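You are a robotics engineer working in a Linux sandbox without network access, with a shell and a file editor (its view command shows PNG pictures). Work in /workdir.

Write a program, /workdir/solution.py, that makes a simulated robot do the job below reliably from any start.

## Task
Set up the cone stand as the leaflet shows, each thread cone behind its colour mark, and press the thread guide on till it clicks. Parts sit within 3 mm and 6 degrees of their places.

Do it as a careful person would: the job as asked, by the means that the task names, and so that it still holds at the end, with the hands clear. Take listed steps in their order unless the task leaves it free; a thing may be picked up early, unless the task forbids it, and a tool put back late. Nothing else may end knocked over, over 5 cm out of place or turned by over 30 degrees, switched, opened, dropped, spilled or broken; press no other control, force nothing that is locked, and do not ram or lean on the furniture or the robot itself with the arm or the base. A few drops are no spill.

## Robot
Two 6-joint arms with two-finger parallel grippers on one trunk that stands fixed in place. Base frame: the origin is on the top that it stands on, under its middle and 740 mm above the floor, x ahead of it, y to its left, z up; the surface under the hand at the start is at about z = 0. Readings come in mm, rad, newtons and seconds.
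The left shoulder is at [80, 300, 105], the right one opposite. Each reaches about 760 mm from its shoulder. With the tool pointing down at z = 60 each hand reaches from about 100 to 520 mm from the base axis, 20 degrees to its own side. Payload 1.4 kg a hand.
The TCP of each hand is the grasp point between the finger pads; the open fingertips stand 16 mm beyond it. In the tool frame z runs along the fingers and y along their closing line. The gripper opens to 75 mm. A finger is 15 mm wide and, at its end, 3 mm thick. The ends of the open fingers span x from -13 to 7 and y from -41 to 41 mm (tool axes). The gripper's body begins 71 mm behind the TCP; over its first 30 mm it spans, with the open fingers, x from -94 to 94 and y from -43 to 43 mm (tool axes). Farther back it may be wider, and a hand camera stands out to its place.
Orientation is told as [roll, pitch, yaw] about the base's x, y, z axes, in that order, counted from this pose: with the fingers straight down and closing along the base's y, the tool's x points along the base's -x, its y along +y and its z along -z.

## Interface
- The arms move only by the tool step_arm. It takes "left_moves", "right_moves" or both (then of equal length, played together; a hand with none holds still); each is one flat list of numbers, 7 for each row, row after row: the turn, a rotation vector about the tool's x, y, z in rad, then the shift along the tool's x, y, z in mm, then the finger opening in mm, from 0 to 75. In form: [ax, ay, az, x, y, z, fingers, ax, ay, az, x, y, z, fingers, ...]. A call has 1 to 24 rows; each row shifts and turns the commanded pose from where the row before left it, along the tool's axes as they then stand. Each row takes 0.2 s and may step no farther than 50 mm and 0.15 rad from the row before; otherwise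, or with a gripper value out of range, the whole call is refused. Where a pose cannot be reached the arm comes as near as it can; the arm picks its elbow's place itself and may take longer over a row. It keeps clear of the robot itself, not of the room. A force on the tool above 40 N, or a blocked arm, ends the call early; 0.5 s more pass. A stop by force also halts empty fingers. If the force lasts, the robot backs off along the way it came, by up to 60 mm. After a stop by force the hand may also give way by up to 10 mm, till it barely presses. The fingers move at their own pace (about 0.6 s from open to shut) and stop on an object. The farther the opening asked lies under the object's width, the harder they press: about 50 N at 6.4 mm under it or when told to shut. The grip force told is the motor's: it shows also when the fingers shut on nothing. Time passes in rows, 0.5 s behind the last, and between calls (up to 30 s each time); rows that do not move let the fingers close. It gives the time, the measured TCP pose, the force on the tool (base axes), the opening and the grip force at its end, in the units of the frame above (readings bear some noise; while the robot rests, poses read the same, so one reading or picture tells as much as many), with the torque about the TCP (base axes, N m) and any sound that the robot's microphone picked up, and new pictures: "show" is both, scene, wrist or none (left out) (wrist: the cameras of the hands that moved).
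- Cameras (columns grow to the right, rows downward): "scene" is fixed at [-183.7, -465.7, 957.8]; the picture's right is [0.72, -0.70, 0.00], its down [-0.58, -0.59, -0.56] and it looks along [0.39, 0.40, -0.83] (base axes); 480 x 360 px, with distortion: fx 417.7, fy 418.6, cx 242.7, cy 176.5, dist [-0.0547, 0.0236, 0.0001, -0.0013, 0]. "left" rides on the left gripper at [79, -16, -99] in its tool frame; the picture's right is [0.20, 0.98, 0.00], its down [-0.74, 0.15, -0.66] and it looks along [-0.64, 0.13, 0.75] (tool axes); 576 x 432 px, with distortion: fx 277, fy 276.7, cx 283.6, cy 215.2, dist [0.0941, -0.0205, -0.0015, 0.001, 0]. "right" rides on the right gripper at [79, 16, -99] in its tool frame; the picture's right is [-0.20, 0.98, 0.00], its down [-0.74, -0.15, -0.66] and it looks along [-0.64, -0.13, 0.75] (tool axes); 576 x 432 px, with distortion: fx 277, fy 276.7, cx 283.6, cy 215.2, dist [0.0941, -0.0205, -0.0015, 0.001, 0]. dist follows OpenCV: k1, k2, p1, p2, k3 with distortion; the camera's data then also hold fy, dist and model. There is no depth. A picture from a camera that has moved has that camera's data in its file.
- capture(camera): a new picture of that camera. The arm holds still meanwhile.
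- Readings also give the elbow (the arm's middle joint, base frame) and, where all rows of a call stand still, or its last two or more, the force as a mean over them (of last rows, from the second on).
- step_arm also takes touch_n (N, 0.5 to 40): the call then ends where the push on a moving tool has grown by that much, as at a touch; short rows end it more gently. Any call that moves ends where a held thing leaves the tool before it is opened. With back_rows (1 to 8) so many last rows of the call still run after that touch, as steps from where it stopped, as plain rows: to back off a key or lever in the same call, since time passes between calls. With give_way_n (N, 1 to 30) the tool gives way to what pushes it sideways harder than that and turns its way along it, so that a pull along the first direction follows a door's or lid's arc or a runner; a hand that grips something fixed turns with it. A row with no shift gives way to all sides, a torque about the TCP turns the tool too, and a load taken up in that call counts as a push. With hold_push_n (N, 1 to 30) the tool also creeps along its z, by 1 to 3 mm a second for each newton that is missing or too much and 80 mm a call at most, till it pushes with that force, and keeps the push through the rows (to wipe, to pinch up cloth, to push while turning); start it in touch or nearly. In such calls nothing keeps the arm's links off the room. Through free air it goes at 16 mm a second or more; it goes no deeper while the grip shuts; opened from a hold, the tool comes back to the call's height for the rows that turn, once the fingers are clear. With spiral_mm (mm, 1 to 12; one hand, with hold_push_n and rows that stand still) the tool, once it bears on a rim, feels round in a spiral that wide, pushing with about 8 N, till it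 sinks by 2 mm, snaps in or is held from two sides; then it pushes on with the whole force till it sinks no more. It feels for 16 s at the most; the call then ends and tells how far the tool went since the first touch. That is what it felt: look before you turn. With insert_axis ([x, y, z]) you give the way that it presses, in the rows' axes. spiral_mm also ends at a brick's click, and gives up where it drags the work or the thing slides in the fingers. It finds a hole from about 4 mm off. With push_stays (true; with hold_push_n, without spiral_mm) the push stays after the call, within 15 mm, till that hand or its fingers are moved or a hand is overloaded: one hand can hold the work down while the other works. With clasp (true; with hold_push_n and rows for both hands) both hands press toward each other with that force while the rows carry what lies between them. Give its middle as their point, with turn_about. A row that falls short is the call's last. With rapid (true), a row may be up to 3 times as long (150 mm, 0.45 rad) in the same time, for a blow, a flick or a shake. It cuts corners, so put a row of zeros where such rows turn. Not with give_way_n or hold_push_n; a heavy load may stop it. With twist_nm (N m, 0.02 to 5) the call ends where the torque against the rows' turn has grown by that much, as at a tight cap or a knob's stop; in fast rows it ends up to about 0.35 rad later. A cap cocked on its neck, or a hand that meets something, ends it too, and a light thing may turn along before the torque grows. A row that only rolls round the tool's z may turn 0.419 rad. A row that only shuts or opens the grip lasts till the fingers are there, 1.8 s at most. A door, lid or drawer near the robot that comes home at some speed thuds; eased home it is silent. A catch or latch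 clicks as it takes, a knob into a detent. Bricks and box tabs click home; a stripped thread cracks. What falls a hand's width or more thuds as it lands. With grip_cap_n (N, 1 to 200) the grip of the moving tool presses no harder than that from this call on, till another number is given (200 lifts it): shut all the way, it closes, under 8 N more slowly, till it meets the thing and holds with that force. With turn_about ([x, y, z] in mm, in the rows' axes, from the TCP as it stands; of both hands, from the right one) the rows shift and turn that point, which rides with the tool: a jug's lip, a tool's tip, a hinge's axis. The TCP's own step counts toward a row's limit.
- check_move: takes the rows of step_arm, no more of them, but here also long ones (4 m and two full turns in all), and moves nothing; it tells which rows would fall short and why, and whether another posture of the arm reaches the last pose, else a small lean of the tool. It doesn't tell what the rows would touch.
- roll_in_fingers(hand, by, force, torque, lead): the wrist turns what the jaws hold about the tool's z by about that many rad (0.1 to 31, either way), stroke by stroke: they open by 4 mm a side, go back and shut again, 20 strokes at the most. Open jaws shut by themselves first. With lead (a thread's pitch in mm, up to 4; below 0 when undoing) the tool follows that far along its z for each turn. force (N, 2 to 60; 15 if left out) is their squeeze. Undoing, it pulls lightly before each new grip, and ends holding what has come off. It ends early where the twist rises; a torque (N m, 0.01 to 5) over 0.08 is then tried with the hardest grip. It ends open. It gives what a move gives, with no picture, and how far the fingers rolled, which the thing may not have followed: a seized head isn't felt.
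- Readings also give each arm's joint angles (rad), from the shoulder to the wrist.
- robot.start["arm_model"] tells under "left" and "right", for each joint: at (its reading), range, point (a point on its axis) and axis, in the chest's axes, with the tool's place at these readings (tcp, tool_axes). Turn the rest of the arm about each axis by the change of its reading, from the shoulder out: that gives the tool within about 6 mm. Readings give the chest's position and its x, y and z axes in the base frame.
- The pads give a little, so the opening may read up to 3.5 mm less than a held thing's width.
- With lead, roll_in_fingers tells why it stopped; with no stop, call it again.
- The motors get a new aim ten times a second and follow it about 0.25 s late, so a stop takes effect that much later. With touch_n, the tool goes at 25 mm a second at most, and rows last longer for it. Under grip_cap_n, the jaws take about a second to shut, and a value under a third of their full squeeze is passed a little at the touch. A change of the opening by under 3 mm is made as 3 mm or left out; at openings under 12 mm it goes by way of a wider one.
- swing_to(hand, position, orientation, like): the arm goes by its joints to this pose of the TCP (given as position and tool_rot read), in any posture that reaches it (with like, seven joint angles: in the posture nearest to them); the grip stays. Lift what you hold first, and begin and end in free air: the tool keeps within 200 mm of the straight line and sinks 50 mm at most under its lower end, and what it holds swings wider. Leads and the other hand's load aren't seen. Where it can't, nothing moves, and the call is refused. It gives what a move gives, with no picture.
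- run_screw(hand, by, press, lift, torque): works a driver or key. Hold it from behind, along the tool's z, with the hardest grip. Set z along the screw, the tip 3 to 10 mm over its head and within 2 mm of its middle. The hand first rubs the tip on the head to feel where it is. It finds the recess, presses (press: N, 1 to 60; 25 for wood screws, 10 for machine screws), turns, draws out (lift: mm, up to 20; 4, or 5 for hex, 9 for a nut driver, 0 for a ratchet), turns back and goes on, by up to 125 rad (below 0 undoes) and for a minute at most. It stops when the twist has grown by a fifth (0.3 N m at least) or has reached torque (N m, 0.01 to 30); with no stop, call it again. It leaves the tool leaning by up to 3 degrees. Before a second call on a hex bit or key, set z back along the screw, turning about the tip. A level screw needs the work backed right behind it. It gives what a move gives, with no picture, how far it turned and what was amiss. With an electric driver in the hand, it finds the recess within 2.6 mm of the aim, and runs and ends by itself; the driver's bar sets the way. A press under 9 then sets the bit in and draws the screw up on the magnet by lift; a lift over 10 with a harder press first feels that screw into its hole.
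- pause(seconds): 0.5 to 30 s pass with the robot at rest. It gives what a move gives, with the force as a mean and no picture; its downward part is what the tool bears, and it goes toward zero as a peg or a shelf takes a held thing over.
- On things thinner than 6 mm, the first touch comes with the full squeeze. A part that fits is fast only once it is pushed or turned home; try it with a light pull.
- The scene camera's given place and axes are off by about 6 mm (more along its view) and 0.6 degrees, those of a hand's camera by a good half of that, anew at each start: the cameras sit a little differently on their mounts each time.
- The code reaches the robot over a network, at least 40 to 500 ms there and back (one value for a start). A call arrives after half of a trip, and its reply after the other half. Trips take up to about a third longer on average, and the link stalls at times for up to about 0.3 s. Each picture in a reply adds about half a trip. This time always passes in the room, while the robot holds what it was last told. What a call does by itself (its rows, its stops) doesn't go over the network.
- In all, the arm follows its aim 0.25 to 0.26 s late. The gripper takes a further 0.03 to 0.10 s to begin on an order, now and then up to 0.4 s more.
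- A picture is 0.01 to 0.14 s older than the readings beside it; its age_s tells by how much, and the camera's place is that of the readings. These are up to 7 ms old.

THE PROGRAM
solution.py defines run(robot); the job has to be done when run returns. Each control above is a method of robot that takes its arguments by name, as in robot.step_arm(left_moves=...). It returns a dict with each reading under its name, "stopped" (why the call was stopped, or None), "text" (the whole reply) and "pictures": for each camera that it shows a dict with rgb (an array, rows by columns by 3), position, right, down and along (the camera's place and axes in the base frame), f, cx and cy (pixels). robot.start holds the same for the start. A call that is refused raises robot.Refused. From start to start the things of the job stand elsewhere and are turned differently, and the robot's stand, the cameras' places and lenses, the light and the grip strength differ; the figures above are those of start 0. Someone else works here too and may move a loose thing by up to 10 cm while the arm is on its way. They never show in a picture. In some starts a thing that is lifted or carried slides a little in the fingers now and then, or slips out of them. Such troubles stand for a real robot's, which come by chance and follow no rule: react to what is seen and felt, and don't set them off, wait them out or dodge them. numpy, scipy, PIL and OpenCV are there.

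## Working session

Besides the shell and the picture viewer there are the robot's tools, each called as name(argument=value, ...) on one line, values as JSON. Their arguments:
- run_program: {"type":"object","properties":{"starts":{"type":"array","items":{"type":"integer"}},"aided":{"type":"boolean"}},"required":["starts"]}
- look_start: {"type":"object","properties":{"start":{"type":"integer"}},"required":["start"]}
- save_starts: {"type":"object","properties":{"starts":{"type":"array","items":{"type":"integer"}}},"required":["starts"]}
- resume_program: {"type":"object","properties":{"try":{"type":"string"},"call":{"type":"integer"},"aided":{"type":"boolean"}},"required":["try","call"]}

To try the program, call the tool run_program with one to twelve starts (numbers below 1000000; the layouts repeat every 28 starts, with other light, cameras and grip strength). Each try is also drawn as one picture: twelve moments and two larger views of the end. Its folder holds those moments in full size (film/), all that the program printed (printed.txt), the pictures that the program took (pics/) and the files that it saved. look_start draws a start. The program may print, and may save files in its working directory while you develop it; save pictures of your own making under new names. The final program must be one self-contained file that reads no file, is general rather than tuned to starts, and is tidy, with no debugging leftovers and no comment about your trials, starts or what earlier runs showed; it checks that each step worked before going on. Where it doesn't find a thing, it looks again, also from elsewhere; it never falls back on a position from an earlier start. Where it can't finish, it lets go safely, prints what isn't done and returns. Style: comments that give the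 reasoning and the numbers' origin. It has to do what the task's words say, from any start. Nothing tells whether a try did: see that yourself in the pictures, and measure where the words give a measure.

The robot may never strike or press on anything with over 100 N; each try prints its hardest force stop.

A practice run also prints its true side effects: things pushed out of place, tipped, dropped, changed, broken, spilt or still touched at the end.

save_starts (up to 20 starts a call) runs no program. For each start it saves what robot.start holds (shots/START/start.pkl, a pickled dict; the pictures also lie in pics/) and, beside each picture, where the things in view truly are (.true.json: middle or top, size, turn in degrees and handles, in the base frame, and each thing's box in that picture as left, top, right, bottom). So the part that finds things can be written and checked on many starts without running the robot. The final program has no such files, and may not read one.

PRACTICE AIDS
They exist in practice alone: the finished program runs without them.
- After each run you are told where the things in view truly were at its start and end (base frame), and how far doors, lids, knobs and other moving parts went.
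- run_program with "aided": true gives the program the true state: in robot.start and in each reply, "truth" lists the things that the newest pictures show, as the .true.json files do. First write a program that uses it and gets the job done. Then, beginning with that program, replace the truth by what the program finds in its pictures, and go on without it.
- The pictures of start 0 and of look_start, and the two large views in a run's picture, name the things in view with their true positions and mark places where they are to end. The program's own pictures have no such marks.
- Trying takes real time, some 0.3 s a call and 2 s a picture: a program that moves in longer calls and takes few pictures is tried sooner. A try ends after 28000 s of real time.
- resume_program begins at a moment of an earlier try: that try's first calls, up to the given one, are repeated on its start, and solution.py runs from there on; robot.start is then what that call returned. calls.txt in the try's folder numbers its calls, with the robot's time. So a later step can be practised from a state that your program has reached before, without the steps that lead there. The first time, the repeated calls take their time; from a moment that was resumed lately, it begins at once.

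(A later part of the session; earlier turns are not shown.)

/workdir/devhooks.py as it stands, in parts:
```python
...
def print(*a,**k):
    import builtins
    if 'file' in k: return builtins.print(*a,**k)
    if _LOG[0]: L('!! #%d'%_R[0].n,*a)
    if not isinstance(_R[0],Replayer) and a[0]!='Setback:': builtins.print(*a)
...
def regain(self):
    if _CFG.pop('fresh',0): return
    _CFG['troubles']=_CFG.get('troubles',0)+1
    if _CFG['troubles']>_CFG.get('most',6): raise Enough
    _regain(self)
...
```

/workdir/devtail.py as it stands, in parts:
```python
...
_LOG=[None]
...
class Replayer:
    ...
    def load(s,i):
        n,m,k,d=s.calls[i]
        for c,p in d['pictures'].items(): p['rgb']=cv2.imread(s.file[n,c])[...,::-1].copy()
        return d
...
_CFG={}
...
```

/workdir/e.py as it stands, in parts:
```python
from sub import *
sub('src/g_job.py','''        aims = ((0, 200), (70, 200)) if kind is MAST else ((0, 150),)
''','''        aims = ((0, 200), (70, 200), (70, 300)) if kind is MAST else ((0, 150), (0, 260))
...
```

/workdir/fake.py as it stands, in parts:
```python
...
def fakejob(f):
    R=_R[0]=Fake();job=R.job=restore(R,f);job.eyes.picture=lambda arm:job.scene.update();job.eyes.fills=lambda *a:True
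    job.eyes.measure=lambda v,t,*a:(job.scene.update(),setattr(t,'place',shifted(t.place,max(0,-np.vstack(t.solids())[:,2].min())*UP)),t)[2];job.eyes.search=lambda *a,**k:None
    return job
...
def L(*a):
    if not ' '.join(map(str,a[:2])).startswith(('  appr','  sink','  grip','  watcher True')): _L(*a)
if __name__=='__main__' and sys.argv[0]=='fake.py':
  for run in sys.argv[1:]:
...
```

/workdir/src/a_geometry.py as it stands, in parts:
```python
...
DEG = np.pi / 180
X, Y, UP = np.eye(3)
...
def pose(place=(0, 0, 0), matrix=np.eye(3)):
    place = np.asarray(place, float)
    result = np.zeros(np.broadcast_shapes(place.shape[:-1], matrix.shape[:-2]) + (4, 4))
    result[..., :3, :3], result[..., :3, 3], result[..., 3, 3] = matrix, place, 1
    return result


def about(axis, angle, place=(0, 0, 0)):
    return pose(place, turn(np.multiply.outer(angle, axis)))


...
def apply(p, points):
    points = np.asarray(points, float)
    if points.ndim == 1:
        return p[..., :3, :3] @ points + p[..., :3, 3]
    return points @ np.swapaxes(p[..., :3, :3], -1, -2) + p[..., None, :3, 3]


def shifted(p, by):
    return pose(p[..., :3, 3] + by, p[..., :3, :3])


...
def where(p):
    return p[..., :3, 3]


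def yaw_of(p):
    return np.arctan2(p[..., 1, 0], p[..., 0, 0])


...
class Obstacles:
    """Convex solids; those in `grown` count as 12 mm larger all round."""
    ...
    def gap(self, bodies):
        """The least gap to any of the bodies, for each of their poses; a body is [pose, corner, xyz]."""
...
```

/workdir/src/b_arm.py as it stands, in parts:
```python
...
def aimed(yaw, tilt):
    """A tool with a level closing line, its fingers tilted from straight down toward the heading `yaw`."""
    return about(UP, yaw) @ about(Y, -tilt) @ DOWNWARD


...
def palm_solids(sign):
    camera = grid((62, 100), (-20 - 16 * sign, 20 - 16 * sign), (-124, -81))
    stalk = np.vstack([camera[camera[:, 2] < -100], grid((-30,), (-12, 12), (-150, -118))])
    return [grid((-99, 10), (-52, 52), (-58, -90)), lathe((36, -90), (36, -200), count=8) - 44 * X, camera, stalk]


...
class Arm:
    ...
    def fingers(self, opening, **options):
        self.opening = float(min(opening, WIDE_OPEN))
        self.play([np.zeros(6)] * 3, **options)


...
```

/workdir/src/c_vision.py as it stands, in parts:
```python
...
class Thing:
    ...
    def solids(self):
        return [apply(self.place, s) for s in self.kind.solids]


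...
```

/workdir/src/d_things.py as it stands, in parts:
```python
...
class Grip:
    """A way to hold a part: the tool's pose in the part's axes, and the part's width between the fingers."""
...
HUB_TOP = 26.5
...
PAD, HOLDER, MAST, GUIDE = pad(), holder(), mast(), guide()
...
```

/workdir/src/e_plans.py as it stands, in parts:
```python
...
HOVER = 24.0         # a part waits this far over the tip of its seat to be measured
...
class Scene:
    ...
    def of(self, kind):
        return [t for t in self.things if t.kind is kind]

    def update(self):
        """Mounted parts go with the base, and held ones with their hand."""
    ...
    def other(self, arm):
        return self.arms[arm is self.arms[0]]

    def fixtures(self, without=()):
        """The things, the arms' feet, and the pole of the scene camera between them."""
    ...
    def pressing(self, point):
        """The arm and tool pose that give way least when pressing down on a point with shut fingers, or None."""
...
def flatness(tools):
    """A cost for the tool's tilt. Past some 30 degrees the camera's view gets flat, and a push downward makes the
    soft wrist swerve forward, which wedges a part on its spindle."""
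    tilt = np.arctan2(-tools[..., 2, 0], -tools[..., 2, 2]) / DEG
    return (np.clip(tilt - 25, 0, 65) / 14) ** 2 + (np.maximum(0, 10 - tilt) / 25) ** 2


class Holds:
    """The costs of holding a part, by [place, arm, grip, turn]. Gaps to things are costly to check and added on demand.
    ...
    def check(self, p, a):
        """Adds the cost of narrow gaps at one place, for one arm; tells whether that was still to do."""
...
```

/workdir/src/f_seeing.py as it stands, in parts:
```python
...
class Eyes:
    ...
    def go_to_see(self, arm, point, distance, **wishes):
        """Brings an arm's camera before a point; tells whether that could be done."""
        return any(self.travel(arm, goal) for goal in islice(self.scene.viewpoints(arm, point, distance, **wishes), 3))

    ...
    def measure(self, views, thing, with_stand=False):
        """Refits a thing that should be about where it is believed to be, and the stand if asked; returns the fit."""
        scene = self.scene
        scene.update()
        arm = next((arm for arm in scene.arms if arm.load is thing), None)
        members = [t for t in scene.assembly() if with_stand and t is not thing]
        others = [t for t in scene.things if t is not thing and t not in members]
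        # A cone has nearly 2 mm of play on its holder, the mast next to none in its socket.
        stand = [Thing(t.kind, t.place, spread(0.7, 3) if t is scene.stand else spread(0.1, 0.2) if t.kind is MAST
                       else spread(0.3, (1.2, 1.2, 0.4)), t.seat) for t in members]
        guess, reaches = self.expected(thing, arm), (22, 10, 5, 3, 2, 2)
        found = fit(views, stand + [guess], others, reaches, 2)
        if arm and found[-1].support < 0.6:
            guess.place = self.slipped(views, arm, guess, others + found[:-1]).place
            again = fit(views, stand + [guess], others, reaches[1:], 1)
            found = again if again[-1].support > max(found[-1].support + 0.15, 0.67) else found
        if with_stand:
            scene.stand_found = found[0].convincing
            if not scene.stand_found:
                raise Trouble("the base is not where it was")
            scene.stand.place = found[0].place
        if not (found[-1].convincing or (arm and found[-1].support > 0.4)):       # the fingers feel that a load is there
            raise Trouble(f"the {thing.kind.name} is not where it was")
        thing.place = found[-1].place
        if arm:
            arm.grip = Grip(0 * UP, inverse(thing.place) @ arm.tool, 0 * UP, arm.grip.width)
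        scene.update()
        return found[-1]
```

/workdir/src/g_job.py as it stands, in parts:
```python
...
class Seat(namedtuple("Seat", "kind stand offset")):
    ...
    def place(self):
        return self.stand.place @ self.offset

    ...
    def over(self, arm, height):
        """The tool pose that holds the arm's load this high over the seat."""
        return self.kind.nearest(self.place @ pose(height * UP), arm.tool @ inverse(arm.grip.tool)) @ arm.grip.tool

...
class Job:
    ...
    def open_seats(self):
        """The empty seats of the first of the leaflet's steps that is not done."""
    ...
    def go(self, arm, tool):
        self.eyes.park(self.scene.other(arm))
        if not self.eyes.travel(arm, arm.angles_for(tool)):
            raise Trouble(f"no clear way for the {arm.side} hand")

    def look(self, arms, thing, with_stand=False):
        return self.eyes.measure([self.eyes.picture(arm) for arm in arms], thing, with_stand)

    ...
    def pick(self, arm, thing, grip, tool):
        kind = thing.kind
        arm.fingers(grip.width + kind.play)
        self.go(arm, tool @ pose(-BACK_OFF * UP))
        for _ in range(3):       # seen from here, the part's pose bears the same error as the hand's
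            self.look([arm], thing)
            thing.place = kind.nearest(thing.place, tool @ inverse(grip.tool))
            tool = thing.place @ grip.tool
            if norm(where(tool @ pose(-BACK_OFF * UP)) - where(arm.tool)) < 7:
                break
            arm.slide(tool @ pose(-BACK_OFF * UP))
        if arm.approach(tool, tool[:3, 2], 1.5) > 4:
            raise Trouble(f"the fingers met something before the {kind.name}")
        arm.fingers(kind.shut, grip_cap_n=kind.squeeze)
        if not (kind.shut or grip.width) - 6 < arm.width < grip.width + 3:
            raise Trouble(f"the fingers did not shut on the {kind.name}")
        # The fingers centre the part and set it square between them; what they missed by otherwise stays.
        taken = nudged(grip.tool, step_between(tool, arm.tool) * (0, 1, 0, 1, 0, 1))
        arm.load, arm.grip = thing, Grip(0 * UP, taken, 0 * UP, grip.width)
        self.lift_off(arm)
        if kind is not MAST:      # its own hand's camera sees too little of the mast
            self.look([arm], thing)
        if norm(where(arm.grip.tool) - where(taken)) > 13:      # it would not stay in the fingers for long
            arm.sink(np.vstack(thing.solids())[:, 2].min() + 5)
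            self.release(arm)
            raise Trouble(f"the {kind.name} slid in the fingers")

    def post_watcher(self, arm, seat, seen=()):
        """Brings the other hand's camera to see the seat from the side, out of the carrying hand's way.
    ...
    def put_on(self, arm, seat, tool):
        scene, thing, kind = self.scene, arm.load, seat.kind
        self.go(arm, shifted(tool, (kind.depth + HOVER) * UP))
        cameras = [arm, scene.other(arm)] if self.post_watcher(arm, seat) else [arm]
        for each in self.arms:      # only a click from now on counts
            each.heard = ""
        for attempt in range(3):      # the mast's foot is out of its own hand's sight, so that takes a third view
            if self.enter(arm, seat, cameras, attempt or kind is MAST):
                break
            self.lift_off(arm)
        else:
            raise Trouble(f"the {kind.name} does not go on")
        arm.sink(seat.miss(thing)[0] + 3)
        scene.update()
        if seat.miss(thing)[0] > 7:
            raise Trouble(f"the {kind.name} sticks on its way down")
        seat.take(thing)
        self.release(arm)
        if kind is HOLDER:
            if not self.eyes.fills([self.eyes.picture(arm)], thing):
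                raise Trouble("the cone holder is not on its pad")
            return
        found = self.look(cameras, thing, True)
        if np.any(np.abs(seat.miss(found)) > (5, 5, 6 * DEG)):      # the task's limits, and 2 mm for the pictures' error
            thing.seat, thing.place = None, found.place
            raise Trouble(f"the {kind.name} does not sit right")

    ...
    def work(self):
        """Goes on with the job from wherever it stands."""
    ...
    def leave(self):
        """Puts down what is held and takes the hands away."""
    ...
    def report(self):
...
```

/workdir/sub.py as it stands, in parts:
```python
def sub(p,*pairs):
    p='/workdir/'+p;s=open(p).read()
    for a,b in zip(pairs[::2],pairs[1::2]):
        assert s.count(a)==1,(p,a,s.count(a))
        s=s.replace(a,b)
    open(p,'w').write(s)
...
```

View /workdir/v/a.png

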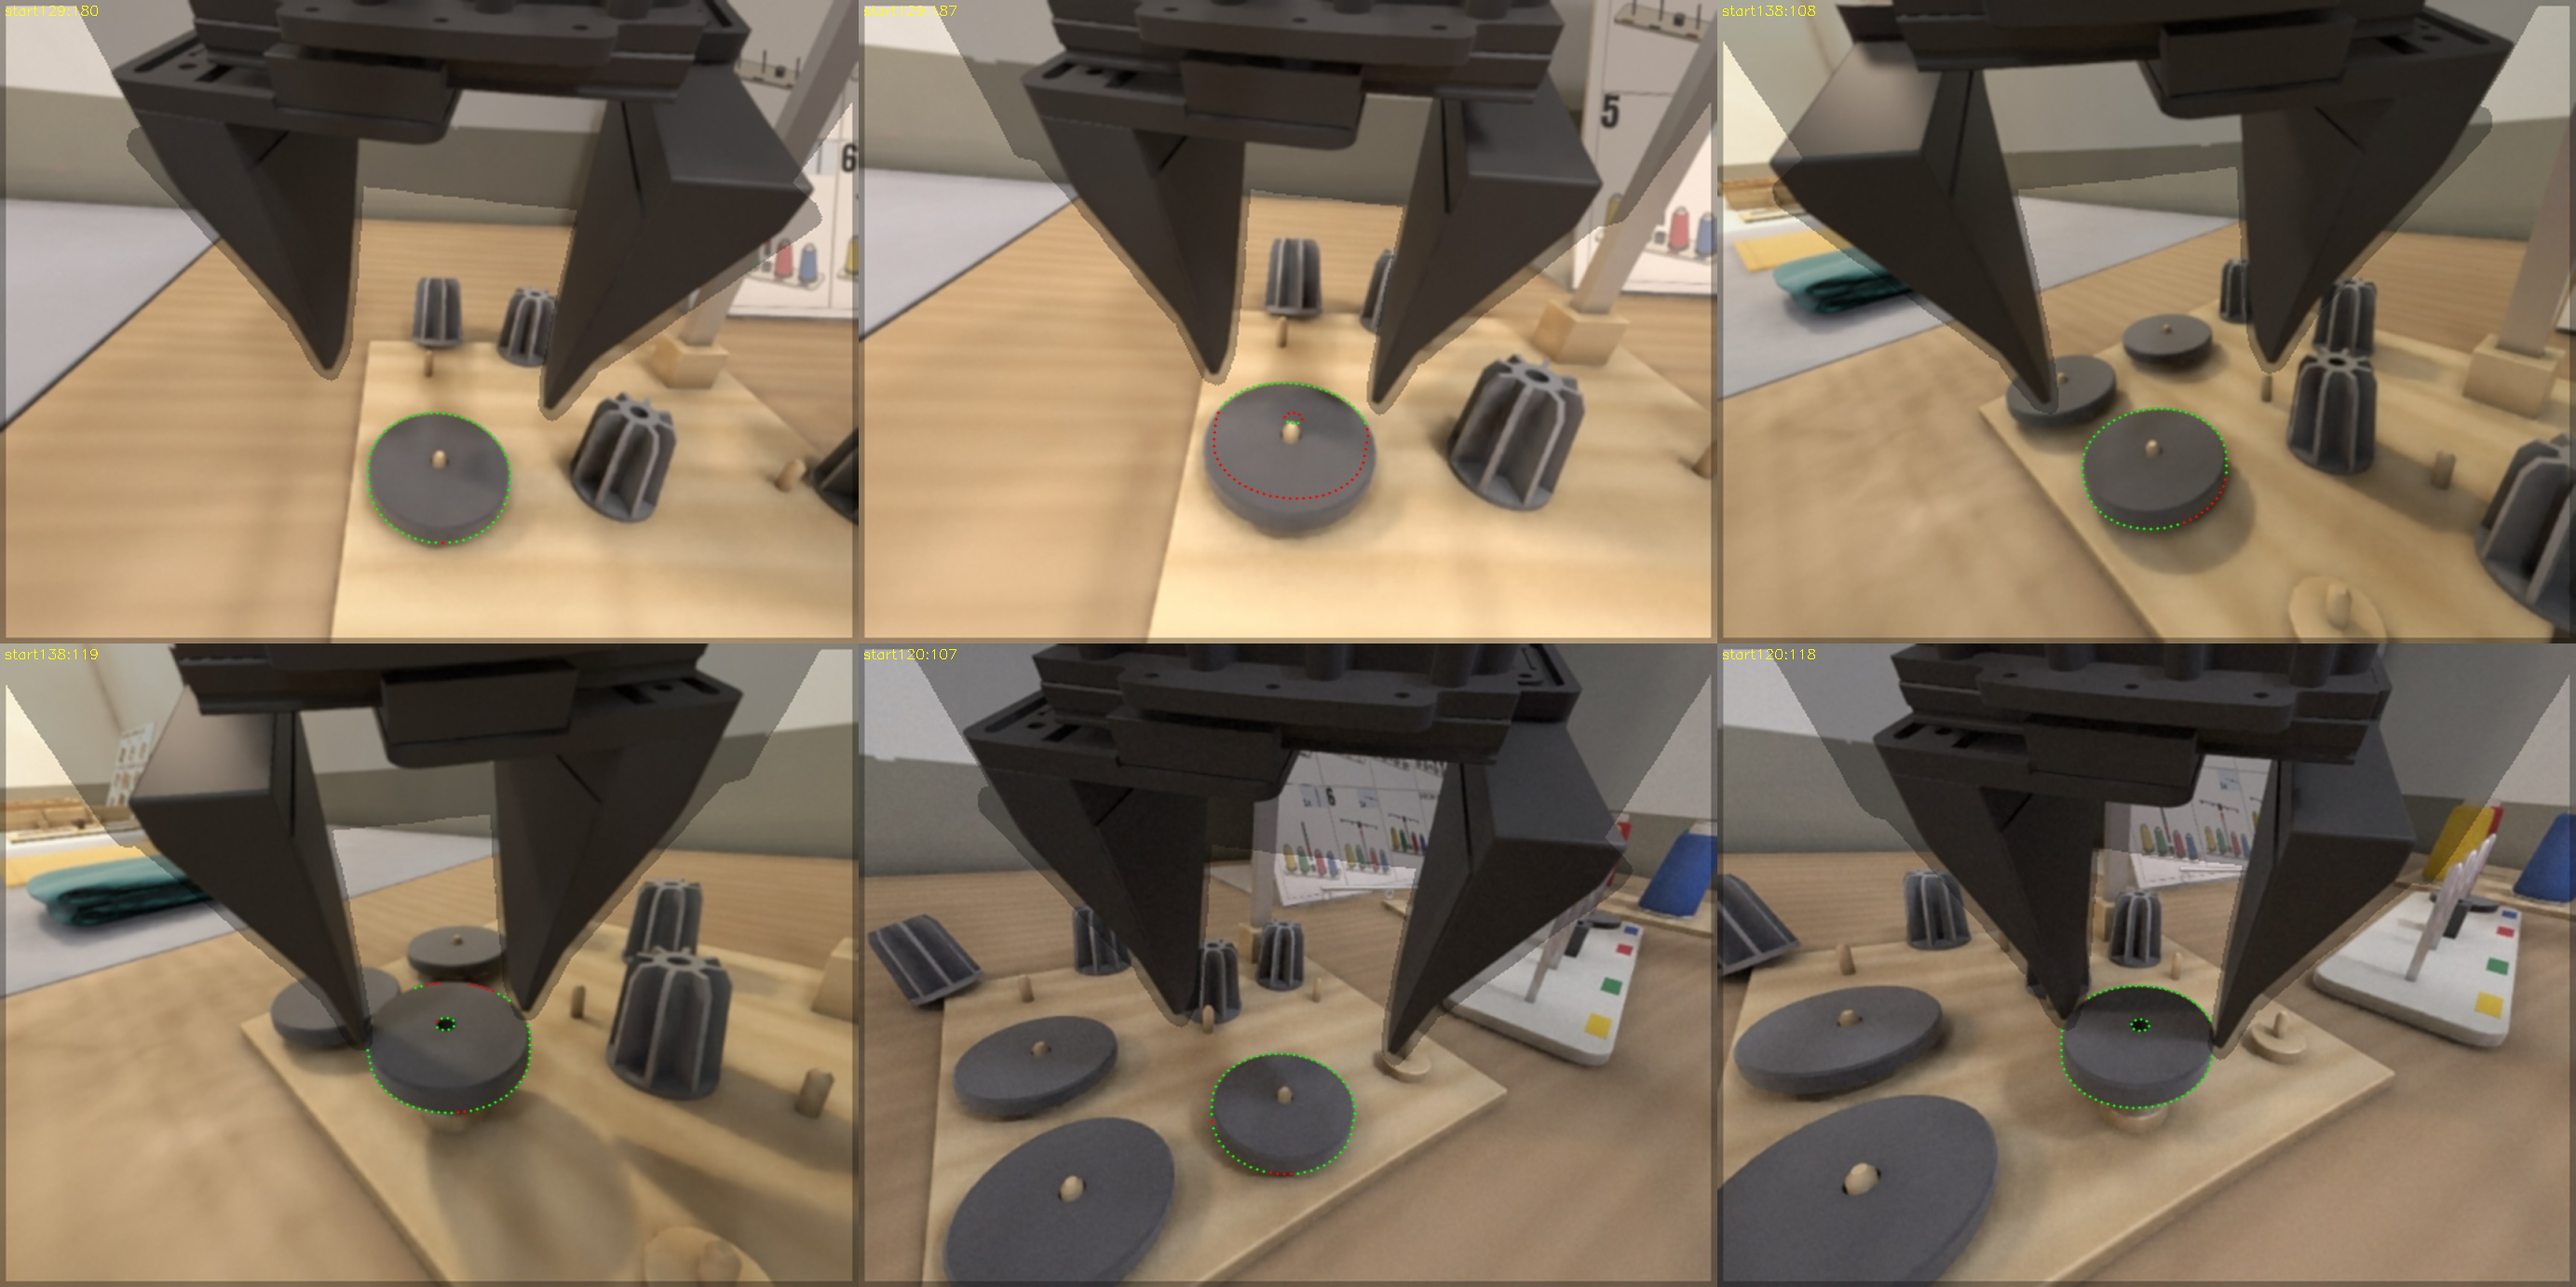

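```bash
cd /workdir && cat sub.py lib.py && python3 - <<'EOF'
exec(open('sub.py').read())
sub('src/g_job.py',"""        arm.fingers(kind.shut, grip_cap_n=kind.squeeze)
""","""        for _ in range(2):       # felt springs back late, so the grip is slack for the first second
            arm.fingers(kind.shut, grip_cap_n=kind.squeeze)
""","""        cameras = [arm, scene.other(arm)] if self.post_watcher(arm, seat) else [arm]
""","""        cameras = [arm, scene.other(arm)] if self.post_watcher(arm, seat) else [arm]
        # A flat hand's camera looks past the stand. With no other to watch, it takes the stand's measure beforehand.
        if len(cameras) == 1 and flatness(tool) > 1 and self.eyes.go_to_see(arm, apply(seat.place, kind.depth * UP), 200):
            self.look(cameras, thing, True)
            self.go(arm, seat.over(arm, kind.depth + HOVER))
""")
sub('src/f_seeing.py',"""            scene.stand_found = found[0].convincing
""","""            scene.stand_found = found[0].convincing or found[0].shown < 30
""")
EOF
cat mc.py
```

```text
def sub(p,*pairs):
    p='/workdir/'+p;s=open(p).read()
    for a,b in zip(pairs[::2],pairs[1::2]):
        assert s.count(a)==1,(p,a,s.count(a))
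        s=s.replace(a,b)
    open(p,'w').write(s)
def cut(p,a,b,new):
    p='/workdir/'+p;s=open(p).read();i=s.index(a);j=s.index(b,i+1) if b else len(s)
    open(p,'w').write(s[:i]+new+s[j:])
import glob,pickle,json,sys,time
for _f in sorted(glob.glob('/workdir/src/*.py')): exec(compile(open(_f).read(),_f,'exec'))
np.set_printoptions(suppress=True,precision=2,linewidth=180)
import sys
ARGS=sys.argv[1:];sys.argv=['x']
exec(open('fake.py').read())
def snaps(d): return sorted(glob.glob(d+'/snap/*.pkl'),key=lambda f:int(f.split('/')[-1][:-4]))
def stage(d,name):
    out=[]
    for f in snaps(d):
        s=pickle.load(open(f,'rb'))
        if any(a['load'] is not None for a in s['arms']): continue
        n=sum(x[2] is not None for x in s['things']);k={'pad':(0,4),'holder':(4,8),'cone':(8,12),'mast':(12,13),'guide':(13,14)}[name]
        if k[0]<=n<k[1]: out.append(f)
    return out
def scatter(rs,name,stance,dirs,wide=90):
  while 1:
    fs=stage(dirs[rs.integers(len(dirs))],name)
    if not fs: continue
    f=fs[rs.integers(len(fs))];job=fakejob(f);sc=job.scene;seats=job.open_seats()
    pairs=[(t,s) for s in seats for t in sc.of(s.kind) if t.seat is None]
    if not pairs: continue
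    t,seat=pairs[rs.integers(len(pairs))];u=rs.uniform()
    for k in range(30):
        p=(where(t.place)*u+where(seat.place)*(1-u)+rs.normal(size=3)*wide)*(1,1,0)
        st=t.kind.stances[stance] if stance<len(t.kind.stances) else about(X,np.pi,42*UP)
        place=shifted(about(UP,rs.uniform(0,6.3))@st,p)
        if -30<p[0]<650 and Obstacles(sc.fixtures([t])+sc.walls).gap([apply(place,s)[None] for s in t.kind.solids])[0]>0:
            t.place=place;return f,job,t,seat
DIRS=sorted(glob.glob('/workdir/runs/024_*'))
if ARGS and ARGS[0]=='route':
    name,stance,n=ARGS[1],int(ARGS[2]),int(ARGS[3]);rs=np.random.default_rng(1);bad=[];costs=[];t0=time.time()
    for k in range(n):
        f,job,t,seat=scatter(rs,name,stance,DIRS);leg=job.scene.route(t,seat.place)
        if leg: costs.append(leg.cost)
        else:
            h=Holds(job.scene,t,np.array([t.place,seat.place]));r=np.isfinite(h.cost[0]).sum();h.check(0,0);h.check(0,1)
            near=min(((Obstacles(x.solids()).gap([s[None] for s in t.solids()])[0],x.kind.name) for x in job.scene.things if x is not t))
            bad.append('%s %s ax%.0f reach %d clear %d near %.0f %s'%(f.split('start')[1].replace('/snap','')[:-4],apply(t.place,t.kind.middle)[:2].round(),np.arctan2(*t.place[1::-1,2 if stance or name=='mast' else 0])/DEG,r,np.isfinite(h.cost[0]).sum(),*near))
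    L(name,stance,'no route',len(bad),'of',n,'costs',np.percentile(costs,(25,50,75,95)).round(),'%.1fs each'%((time.time()-t0)/n))
    for b in bad[:int(ARGS[4]) if ARGS[4:] else 12]: L('   ',b)
def chains():
    src=open('/workdir/src/e_plans.py').read();i=src.index('class Holds');exec(src[i:].replace('_, a, g, end = legs[0]','_, a, g, end = legs[0];CH[:]=[self,legs]'),globals())
CH=[]
def ftilt(t): return np.arctan2(-t[2,0],-t[2,2])/DEG
def chain():
    h,legs=CH;out=[]
    for p,a,g,e in legs:
        ts=[h.tools[x,g,h.cost[x,a,g].argmin()] for x in (p,e)]
        out.append('%s g%.0f@%.0f [t%.0f r%.0f %.1f]->[t%.0f r%.0f %.1f] %s l%.0f'%('LR'[a],ftilt(h.grips[g].tool),apply(h.grips[g].tool,(1,0,9))[2],ftilt(ts[0]),np.arcsin(ts[0][2,1])/DEG,h.cost[p,a,g].min(),ftilt(ts[1]),np.arcsin(ts[1][2,1])/DEG,h.cost[e,a,g].min(),apply(h.places[e],h.kind.middle)[:2].round(),lean_of(h.places[e])/DEG))
    return ' | '.join(out)
if ARGS and ARGS[0]=='chain':
    chains();name,stance,n=ARGS[1],int(ARGS[2]),int(ARGS[3]);rs=np.random.default_rng(1)
    for k in range(n):
        f,job,t,seat=scatter(rs,name,stance,DIRS);leg=job.scene.route(t,seat.place)
        L(apply(t.place,t.kind.middle)[:2].round(),'ax%.0f'%(np.arctan2(*t.place[1::-1,2])/DEG),leg and chain())
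```

```bash
cd /workdir && nproc && grep -H 'GONE' runs/02[345]*/dev.log | cut -c1-150; cat > mcb.py <<'EOF'
# whole fake jobs with a moved base
import sys
ARGS=sys.argv[1:];sys.argv=['x']
exec(open('fake.py').read())
import io
DIRS=sorted(glob.glob('/workdir/runs/02[45]_*'))
def first(d): return min(glob.glob(d+'/snap/*.pkl'),key=lambda f:int(f.split('/')[-1][:-4]))
def setup(seed):
    rs=np.random.default_rng(seed);d=DIRS[rs.integers(len(DIRS))];job=fakejob(first(d));sc=job.scene
    for k in range(200):
        a=rs.uniform(0,6.3);p=shifted(sc.stand.place@about(UP,rs.uniform(-15,15)*DEG),rs.uniform(50,100)*np.array([np.cos(a),np.sin(a),0]))
        if Obstacles(sc.fixtures([sc.stand])).gap([apply(p,sc.stand.kind.solids[0])[None]+3*UP*0])[0]>8: break
    sc.stand.place=p
    return d,job
if __name__=='__main__':
  for seed in map(int,ARGS):
    d,job=setup(seed);sc=job.scene;out=_LOG[0]=io.StringIO();t0=time.time();n=0
    for k in range(8):
        try: job.work();break
        except Trouble as t: L('!!',t);n+=1
        except Enough: break
    try: job.leave()
    except Trouble as t: L('!! leave',t)
    _LOG[0]=sys.stdout;_CFG['troubles']=0;txt=out.getvalue();open('/tmp/mcb_%d.log'%seed,'w').write(txt)
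    from collections import Counter
    L(seed,d[-8:],where(sc.stand.place)[:2].round(),'%.0f'%(yaw_of(sc.stand.place)/DEG),job.report()[:60],'nowatch',txt.count('watcher False'),'relay',txt.count('RELAY'),dict(Counter(l[3:50] for l in txt.split('\n') if l.startswith('!!'))),'%.0fs'%(time.time()-t0))
EOF
export OMP_NUM_THREADS=1 OPENBLAS_NUM_THREADS=1; time (seq 0 23 | xargs -P 4 -n 6 python3 mcb.py)
```

```text
2
runs/023_start6/dev.log:  GONE felt pad [241. -30. 100.] felt pad [239.1 -27.1 101.7] y60.3 l2.6 s0.11 n15
runs/023_start6/dev.log:  GONE cone tray [ 291. -491.   -0.] cone tray [ 290.6 -492.4   -0.4] y79.3 l0.1 s0.50 n16
runs/023_start9/dev.log:  GONE pad tray [329. 165.  -0.] pad tray [328.9 168.3  -0.5] y-92.3 l0.1 s0.40 n21
runs/024_start0/dev.log:  GONE cone holder [352. 286.   4.] cone holder [375.3 287.7  45.9] y-0.1 l156.6 s0.11 n9
runs/024_start12/dev.log:  GONE cone holder [574. 139.  -0.] cone holder [577.9 131.   48.4] y0.3 l177.5 s0.18 n15
runs/024_start6/dev.log:  GONE cone holder [422. 294.   0.] cone holder [421.  294.3  42.1] y-0.0 l178.1 s0.00 n0
runs/024_start9/dev.log:  GONE base [ 198. -125.   -0.] base [ 196.8 -125.1    0.2] y-81.0 l0.1 s0.66 n612
runs/025_start130/dev.log:  GONE base [ 256. -112.    0.] base [ 254.7 -115.7    0.2] y-85.5 l0.1 s0.03 n12
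runs/025_start131/dev.log:  GONE cone holder [437. 302.   5.] cone holder [433.8 309.9   3.6] y-0.7 l12.1 s0.12 n10
runs/025_start133/dev.log:  GONE cone holder [358. 171.   6.] cone holder [346.1 173.9   4.7] y0.2 l9.5 s0.07 n7
6 4_start7 [ 227. -171.] -93 Done. nowatch 0 relay 0 {} 27s
12 start128 [ 191. -165.] -75 Done. nowatch 2 relay 0 {} 30s
18 start136 [ 218. -124.] -89 Done. nowatch 2 relay 1 {} 35s
0 start135 [ 202. -267.] -78 Not done: still to go on are thread guide, and the parts of  nowatch 1 relay 1 {'no thread guide is to be seen that can be broug': 6} 42s
7 start138 [ 332. -205.] -79 Done. nowatch 0 relay 0 {} 20s
13 start136 [202. -71.] -79 Done. nowatch 0 relay 0 {} 31s
8 start131 [ 265. -127.] -90 Done. nowatch 0 relay 0 {} 24s
14 _start12 [ 227. -230.] -93 Not done: still to go on are cone holder, and the parts of a nowatch 0 relay 0 {'no cone holder is to be seen that can be brough': 6} 10s
19 start128 [ 192. -231.] -81 Not done: still to go on are thread guide, and the parts of  nowatch 5 relay 0 {'no thread guide is to be seen that can be broug': 6} 43s
1 4_start9 [162. -41.] -83 Done. nowatch 3 relay 1 {} 39s
15 start138 [ 304. -217.] -92 Done. nowatch 0 relay 0 {} 17s
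9 4_start7 [ 228. -189.] -110 Done. nowatch 0 relay 0 {} 29s
20 start136 [193. -80.] -100 Done. nowatch 2 relay 0 {} 36s
16 start120 [206. -74.] -91 Done. nowatch 1 relay 0 {} 37s
2 start135 [ 192. -231.] -76 Done. nowatch 3 relay 1 {'the cone holder is far off its line': 1} 46s
21 4_start4 [ 232. -192.] -83 Done. nowatch 0 relay 0 {} 31s
10 start132 [198. -99.] -104 Done. nowatch 4 relay 1 {} 47s
17 start131 [ 239. -166.] -98 Done. nowatch 0 relay 0 {} 27s
3 start133 [ 249. -120.] -85 Done. nowatch 0 relay 0 {} 29s
11 _start12 [ 254. -203.] -88 Not done: still to go on are cone holder, and the parts of a nowatch 0 relay 0 {'no cone holder is to be seen that can be brough': 6} 11s
22 start132 [192. -69.] -78 Done. nowatch 2 relay 0 {} 22s
4 start131 [ 247. -168.] -70 Done. nowatch 0 relay 0 {} 14s
5 start130 [ 215. -171.] -98 Done. nowatch 1 relay 0 {} 14s
23 4_start0 [ 142. -121.] -80 Not done: still to go on are blue thread cone, and the parts nowatch 8 relay 2 {'no clear way for the left hand': 5, 'the blue thread cone is far off its line': 1} 24s
real	3m13.539s
user	6m9.551s
sys	0m3.974s
```

```bash
cd /workdir && grep -v '^  see\|^  set' /tmp/mcb_23.log | tail -22; grep -v '^  see\|^  set' /tmp/mcb_2.log | grep -B3 -A4 '!!'; cat > t.py <<'EOF'
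exec(open('fake.py').read().replace("__name__=='__main__'","0"))
# guide / mast / press coverage over base positions, nothing else on the table
def mk(tilts):
    height=21.6
    return [Grip((25, 0, height), about(X, lean * DEG) @ aimed(0, tilt * DEG), (1, 0, 10), 4, max(0, abs(lean) - 45) / 30 + abs(tilt) / 100) for lean in (-90, -75, -60, -48, -36, -24, -12, 0, 12, 24, 36, 48, 60, 75, 90) for tilt in tilts]
fs=sorted(glob.glob('runs/025_start135/snap/*.pkl'),key=lambda f:int(f.split('/')[-1][:-4]))
job=fakejob(fs[-2]);sc=job.scene;seat=job.open_seats()[0];g=sc.of(GUIDE)[0]
sc.things=[t for t in sc.things if t.seat is not None or t in (g,sc.stand)];P=sc.stand.place;sc.walls=[]
for tilts in ((0,16,30),(0,16,30,45),(-45,-25,0,16,30,45)):
    gr=mk(tilts);tools=np.array([x.tool for x in gr]);gaps = Obstacles(GUIDE.solids).gap([apply(tools, s) for s in palm_solids(1) + palm_solids(-1)]);GUIDE.grips=[x for x,gp in zip(gr,gaps) if gp>3]
    L(tilts,len(GUIDE.grips))
    for x in range(120,420,30):
        row=[]
        for y in range(-330,61,30):
            sc.stand.place=pose((x,y,0),P[:3,:3]);sc.update()
            h=Holds(sc,g,np.array([g.place,seat.place]));h.check(1,0);h.check(1,1);c=h.cost[1].min()
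            row.append('%4.1f%s'%(c,' ' if sc.pressing(apply(seat.place,HUB_TOP*UP)) else 'P'))
        L(x,*row)
EOF
python3 t.py
```

```text
  way left none 0.0s
!! no clear way for the left hand
  watcher False 0.5s
  way left none 0.0s
!! no clear way for the left hand
  way left none 0.0s
!! no clear way for the left hand
== #125 204s cone holder [265. 203.   6.] -> [132.   0.  20.] left cost 4.0 tilt 1 RELAY [230.  59.  31.] 0.5s
== #142 227s cone holder [230.  60.   0.] -> [132.   0.  20.] right cost 0.2 tilt 10  0.1s
== #168 278s cone holder [ 290. -210.    0.] -> [54.  0. 20.] right cost 0.0 tilt 10  0.1s
== #191 321s cone holder [351. 349.   7.] -> [-54.   0.  20.] left cost 0.0 tilt 8  0.1s
== #215 365s cone holder [352. 286.   4.] -> [-132.    0.   20.] left cost 0.0 tilt 5  0.1s
== #240 412s yellow thread cone [ 279. -341.    8.] -> [-132.    0.   20.] right cost 0.0 tilt 18  0.1s
  way left none 1.0s
  way left none 0.9s
== #265 459s green thread cone [ 222. -465.    9.] -> [-54.   0.  20.] right cost 0.0 tilt 18  0.1s
== #290 510s red thread cone [ 312. -432.    9.] -> [54.  0. 20.] right cost 0.1 tilt 25  0.1s
== #315 559s blue thread cone [ 188. -375.    9.] -> [132.   0.  20.] right cost 8.8 tilt 10 RELAY [ 320. -210.   82.] 0.3s
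== #335 593s blue thread cone [ 320. -210.    0.] -> [132.   0.  20.] left cost 5.5 tilt 48  0.2s
  watcher False 0.5s
  NOT ENTERED
!! the blue thread cone is far off its line
== #99 175s cone holder [329. 114.   7.] -> [132.   0.  20.] right cost 0.1 tilt 19  0.1s
== #127 230s cone holder [386.  88.   7.] -> [54.  0. 20.] left cost 4.6 tilt 48  0.5s
  watcher False 0.8s
!! the cone holder is far off its line
== #156 285s cone holder [398.  -6.   4.] -> [-54.   0.  20.] right cost 0.1 tilt 29  0.2s
== #182 336s cone holder [417. 207.   8.] -> [-132.    0.   20.] left cost 0.0 tilt 19  0.1s
== #206 376s yellow thread cone [ 316. -479.    8.] -> [-132.    0.   20.] right cost 0.0 tilt 18  0.1s
== #230 421s green thread cone [ 269. -605.    9.] -> [-54.   0.  20.] right cost 0.1 tilt 18  0.1s
(0, 16, 30) 45
120  inf   inf   3.7   3.9   inf   2.6   1.8   0.6   0.5   0.5   0.4   0.4   0.5   0.5 
150  inf   inf   inf   inf   inf   inf   0.6   0.5   0.5   0.4   0.4   0.4   0.4   0.4 
180  inf   inf   inf   inf   inf   0.7   0.5   0.5   0.5   0.4   0.4   0.4   0.4   0.4 
210  inf   inf   inf   inf   inf   0.5   0.4   0.3   0.3   0.4   0.4   0.4   0.4   0.4 
240  0.5   inf   inf   inf   0.4   0.3   0.3   0.3   0.3   0.3   0.3   0.3   0.3   0.3 
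270  0.3   0.3   0.3   0.3   0.3   0.3   0.3   0.3   0.3   0.3   0.3   0.3   0.3   0.3 
300  0.2   0.2   0.2   0.2   0.2   0.2   0.2   0.2   0.2   0.3   0.3   0.3   0.3   0.3 
330  0.2   0.2   0.2   0.2   0.2   0.2   0.1   0.1   0.2   0.2   0.3   0.3   0.3   0.3 
360  0.2   0.2   0.2   0.2   0.2   0.2   0.2   0.2   0.1   0.2   0.3   0.3   0.3   0.3 
390  0.2   0.2   0.2   0.2   0.2   0.2   0.2   0.2   0.2   0.1   0.2   0.3   0.3   0.3 
(0, 16, 30, 45) 45
120  inf   inf   3.7   3.9   inf   2.6   1.8   0.6   0.5   0.5   0.4   0.4   0.5   0.5 
150  inf   inf   inf   inf   inf   inf   0.6   0.5   0.5   0.4   0.4   0.4   0.4   0.4 
180  inf   inf   inf   inf   inf   0.7   0.5   0.5   0.5   0.4   0.4   0.4   0.4   0.4 
210  inf   inf   inf   inf   inf   0.5   0.4   0.3   0.3   0.4   0.4   0.4   0.4   0.4 
240  0.5   inf   inf   inf   0.4   0.3   0.3   0.3   0.3   0.3   0.3   0.3   0.3   0.3 
270  0.3   0.3   0.3   0.3   0.3   0.3   0.3   0.3   0.3   0.3   0.3   0.3   0.3   0.3 
300  0.2   0.2   0.2   0.2   0.2   0.2   0.2   0.2   0.2   0.3   0.3   0.3   0.3   0.3 
330  0.2   0.2   0.2   0.2   0.2   0.2   0.1   0.1   0.2   0.2   0.3   0.3   0.3   0.3 
360  0.2   0.2   0.2   0.2   0.2   0.2   0.2   0.2   0.1   0.2   0.3   0.3   0.3   0.3 
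390  0.2   0.2   0.2   0.2   0.2   0.2   0.2   0.2   0.2   0.1   0.2   0.3   0.3   0.3 
(-45, -25, 0, 16, 30, 45) 60
120  inf   inf   3.7   3.9   inf   2.6   1.8   0.6   0.5   0.5   0.4   0.4   0.5   0.5 
150  inf   inf   inf   inf   inf   inf   0.6   0.5   0.5   0.4   0.4   0.4   0.4   0.4 
180  inf   inf   inf   inf   inf   0.7   0.5   0.5   0.5   0.4   0.4   0.4   0.4   0.4 
210  inf   inf   inf   inf   inf   0.5   0.4   0.3   0.3   0.4   0.4   0.4   0.4   0.4 
240  0.5   inf   inf   inf   0.4   0.3   0.3   0.3   0.3   0.3   0.3   0.3   0.3   0.3 
270  0.3   0.3   0.3   0.3   0.3   0.3   0.3   0.3   0.3   0.3   0.3   0.3   0.3   0.3 
300  0.2   0.2   0.2   0.2   0.2   0.2   0.2   0.2   0.2   0.3   0.3   0.3   0.3   0.3 
330  0.2   0.2   0.2   0.2   0.2   0.2   0.1   0.1   0.2   0.2   0.3   0.3   0.3   0.3 
360  0.2   0.2   0.2   0.2   0.2   0.2   0.2   0.2   0.1   0.2   0.3   0.3   0.3   0.3 
390  0.2   0.2   0.2   0.2   0.2   0.2   0.2   0.2   0.2   0.1   0.2   0.3   0.3   0.3 
```

```bash
cd /workdir && ls shots/0 shots/0/pics; python3 - <<'EOF'
import json,glob
for s in range(28):
    seen={}
    for f in glob.glob(f'shots/{s}/pics/*.true.json'):
        d=json.load(open(f));d=d if isinstance(d,list) else d.get('things',d)
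        for t in d:
            if 'base' in t['name']: seen=t
    print(s,seen.get('middle'),seen.get('turn') or seen.get('turned') or list(seen.items())[:5],end=' | ')
EOF
```

```text
shots/0:
pics
start.pkl

shots/0/pics:
000_left.json
000_left.png
000_left.true.json
000_right.json
000_right.png
000_right.true.json
000_scene.json
000_scene.png
000_scene.true.json
0 None [('name', 'cone stand base'), ('centre', [183.0, -70.0, 42.0]), ('size', [344.0, 96.0, 84.0]), ('yaw', -91.0), ('tilt', 0)] | 1 None [('name', 'cone stand base'), ('centre', [305.0, -163.0, 42.0]), ('size', [344.0, 96.0, 84.0]), ('yaw', -89.0), ('tilt', 0)] | 2 None [('name', 'cone stand base'), ('centre', [295.0, -176.0, 42.0]), ('size', [344.0, 96.0, 84.0]), ('yaw', -87.0), ('tilt', 0)] | 3 None [('name', 'cone stand base'), ('centre', [285.0, -120.0, 42.0]), ('size', [344.0, 96.0, 84.0]), ('yaw', -85.0), ('tilt', 0)] | 4 None [('name', 'cone stand base'), ('centre', [279.0, -157.0, 42.0]), ('size', [344.0, 96.0, 84.0]), ('yaw', -89.0), ('tilt', 0)] | 5 None [('name', 'cone stand base'), ('centre', [287.0, -84.0, 42.0]), ('size', [344.0, 96.0, 84.0]), ('yaw', -94.0), ('tilt', 0)] | 6 None [('name', 'cone stand base'), ('centre', [242.0, -161.0, 42.0]), ('size', [344.0, 96.0, 84.0]), ('yaw', -90.0), ('tilt', 0)] | 7 None [('name', 'cone stand base'), ('centre', [287.0, -188.0, 42.0]), ('size', [344.0, 96.0, 84.0]), ('yaw', -96.0), ('tilt', 0)] | 8 None [('name', 'cone stand base'), ('centre', [281.0, -93.0, 42.0]), ('size', [344.0, 96.0, 84.0]), ('yaw', -77.0), ('tilt', 0)] | 9 None [('name', 'cone stand base'), ('centre', [286.0, -127.0, 42.0]), ('size', [344.0, 96.0, 84.0]), ('yaw', -91.0), ('tilt', 0)] | 10 None [('name', 'cone stand base'), ('centre', [307.0, -148.0, 42.0]), ('size', [344.0, 96.0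, 84.0]), ('yaw', 85.0), ('tilt', 0)] | 11 None [('name', 'cone stand base'), ('centre', [243.0, -169.0, 42.0]), ('size', [344.0, 96.0, 84.0]), ('yaw', -87.0), ('tilt', 0)] | 12 None [('name', 'cone stand base'), ('centre', [309.0, -200.0, 42.0]), ('size', [344.0, 96.0, 84.0]), ('yaw', -91.0), ('tilt', 0)] | 13 None [('name', 'cone stand base'), ('centre', [230.0, -203.0, 42.0]), ('size', [344.0, 96.0, 84.0]), ('yaw', -94.0), ('tilt', 0)] | 14 None [('name', 'cone stand base'), ('centre', [304.0, -148.0, 42.0]), ('size', [344.0, 96.0, 84.0]), ('yaw', -84.0), ('tilt', 0)] | 15 None [('name', 'cone stand base'), ('centre', [293.0, -161.0, 42.0]), ('size', [344.0, 96.0, 84.0]), ('yaw', -99.0), ('tilt', 0)] | 16 None [('name', 'cone stand base'), ('centre', [255.0, -173.0, 42.0]), ('size', [344.0, 96.0, 84.0]), ('yaw', -86.0), ('tilt', 0)] | 17 None [('name', 'cone stand base'), ('centre', [239.0, -170.0, 42.0]), ('size', [344.0, 96.0, 84.0]), ('yaw', -85.0), ('tilt', 0)] | 18 None [('name', 'cone stand base'), ('centre', [261.0, -104.0, 42.0]), ('size', [344.0, 96.0, 84.0]), ('yaw', -89.0), ('tilt', 0)] | 19 None [('name', 'cone stand base'), ('centre', [297.0, -166.0, 42.0]), ('size', [344.0, 96.0, 84.0]), ('yaw', -84.0), ('tilt', 0)] | 20 None [('name', 'cone stand base'), ('centre', [292.0, -86.0, 42.0]), ('size', [344.0, 96.0, 84.0]), ('yaw', -91.0), ('tilt', 0)] | 21 None [('name', 'cone stand base'), ('centre', [303.0, -155.0, 42.0]), ('size', [344.0, 96.0, 84.0]), ('yaw', -85.0), ('tilt', 0)] | 22 None [('name', 'cone stand base'), ('centre', [295.0, -183.0, 42.0]), ('size', [344.0, 96.0, 84.0]), ('yaw', -84.0), ('tilt', 0)] | 23 None [('name', 'cone stand base'), ('centre', [238.0, -191.0, 42.0]), ('size', [344.0, 96.0, 84.0]), ('yaw', -82.0), ('tilt', 0)] | 24 None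 [('name', 'cone stand base'), ('centre', [284.0, -100.0, 42.0]), ('size', [344.0, 96.0, 84.0]), ('yaw', -90.0), ('tilt', 0)] | 25 None [('name', 'cone stand base'), ('centre', [292.0, -38.0, 42.0]), ('size', [344.0, 96.0, 84.0]), ('yaw', -100.0), ('tilt', 0)] | 26 None [('name', 'cone stand base'), ('centre', [287.0, -163.0, 42.0]), ('size', [344.0, 96.0, 84.0]), ('yaw', -86.0), ('tilt', 0)] | 27 None [('name', 'cone stand base'), ('centre', [281.0, -136.0, 42.0]), ('size', [344.0, 96.0, 84.0]), ('yaw', -95.0), ('tilt', 0)] | 
```

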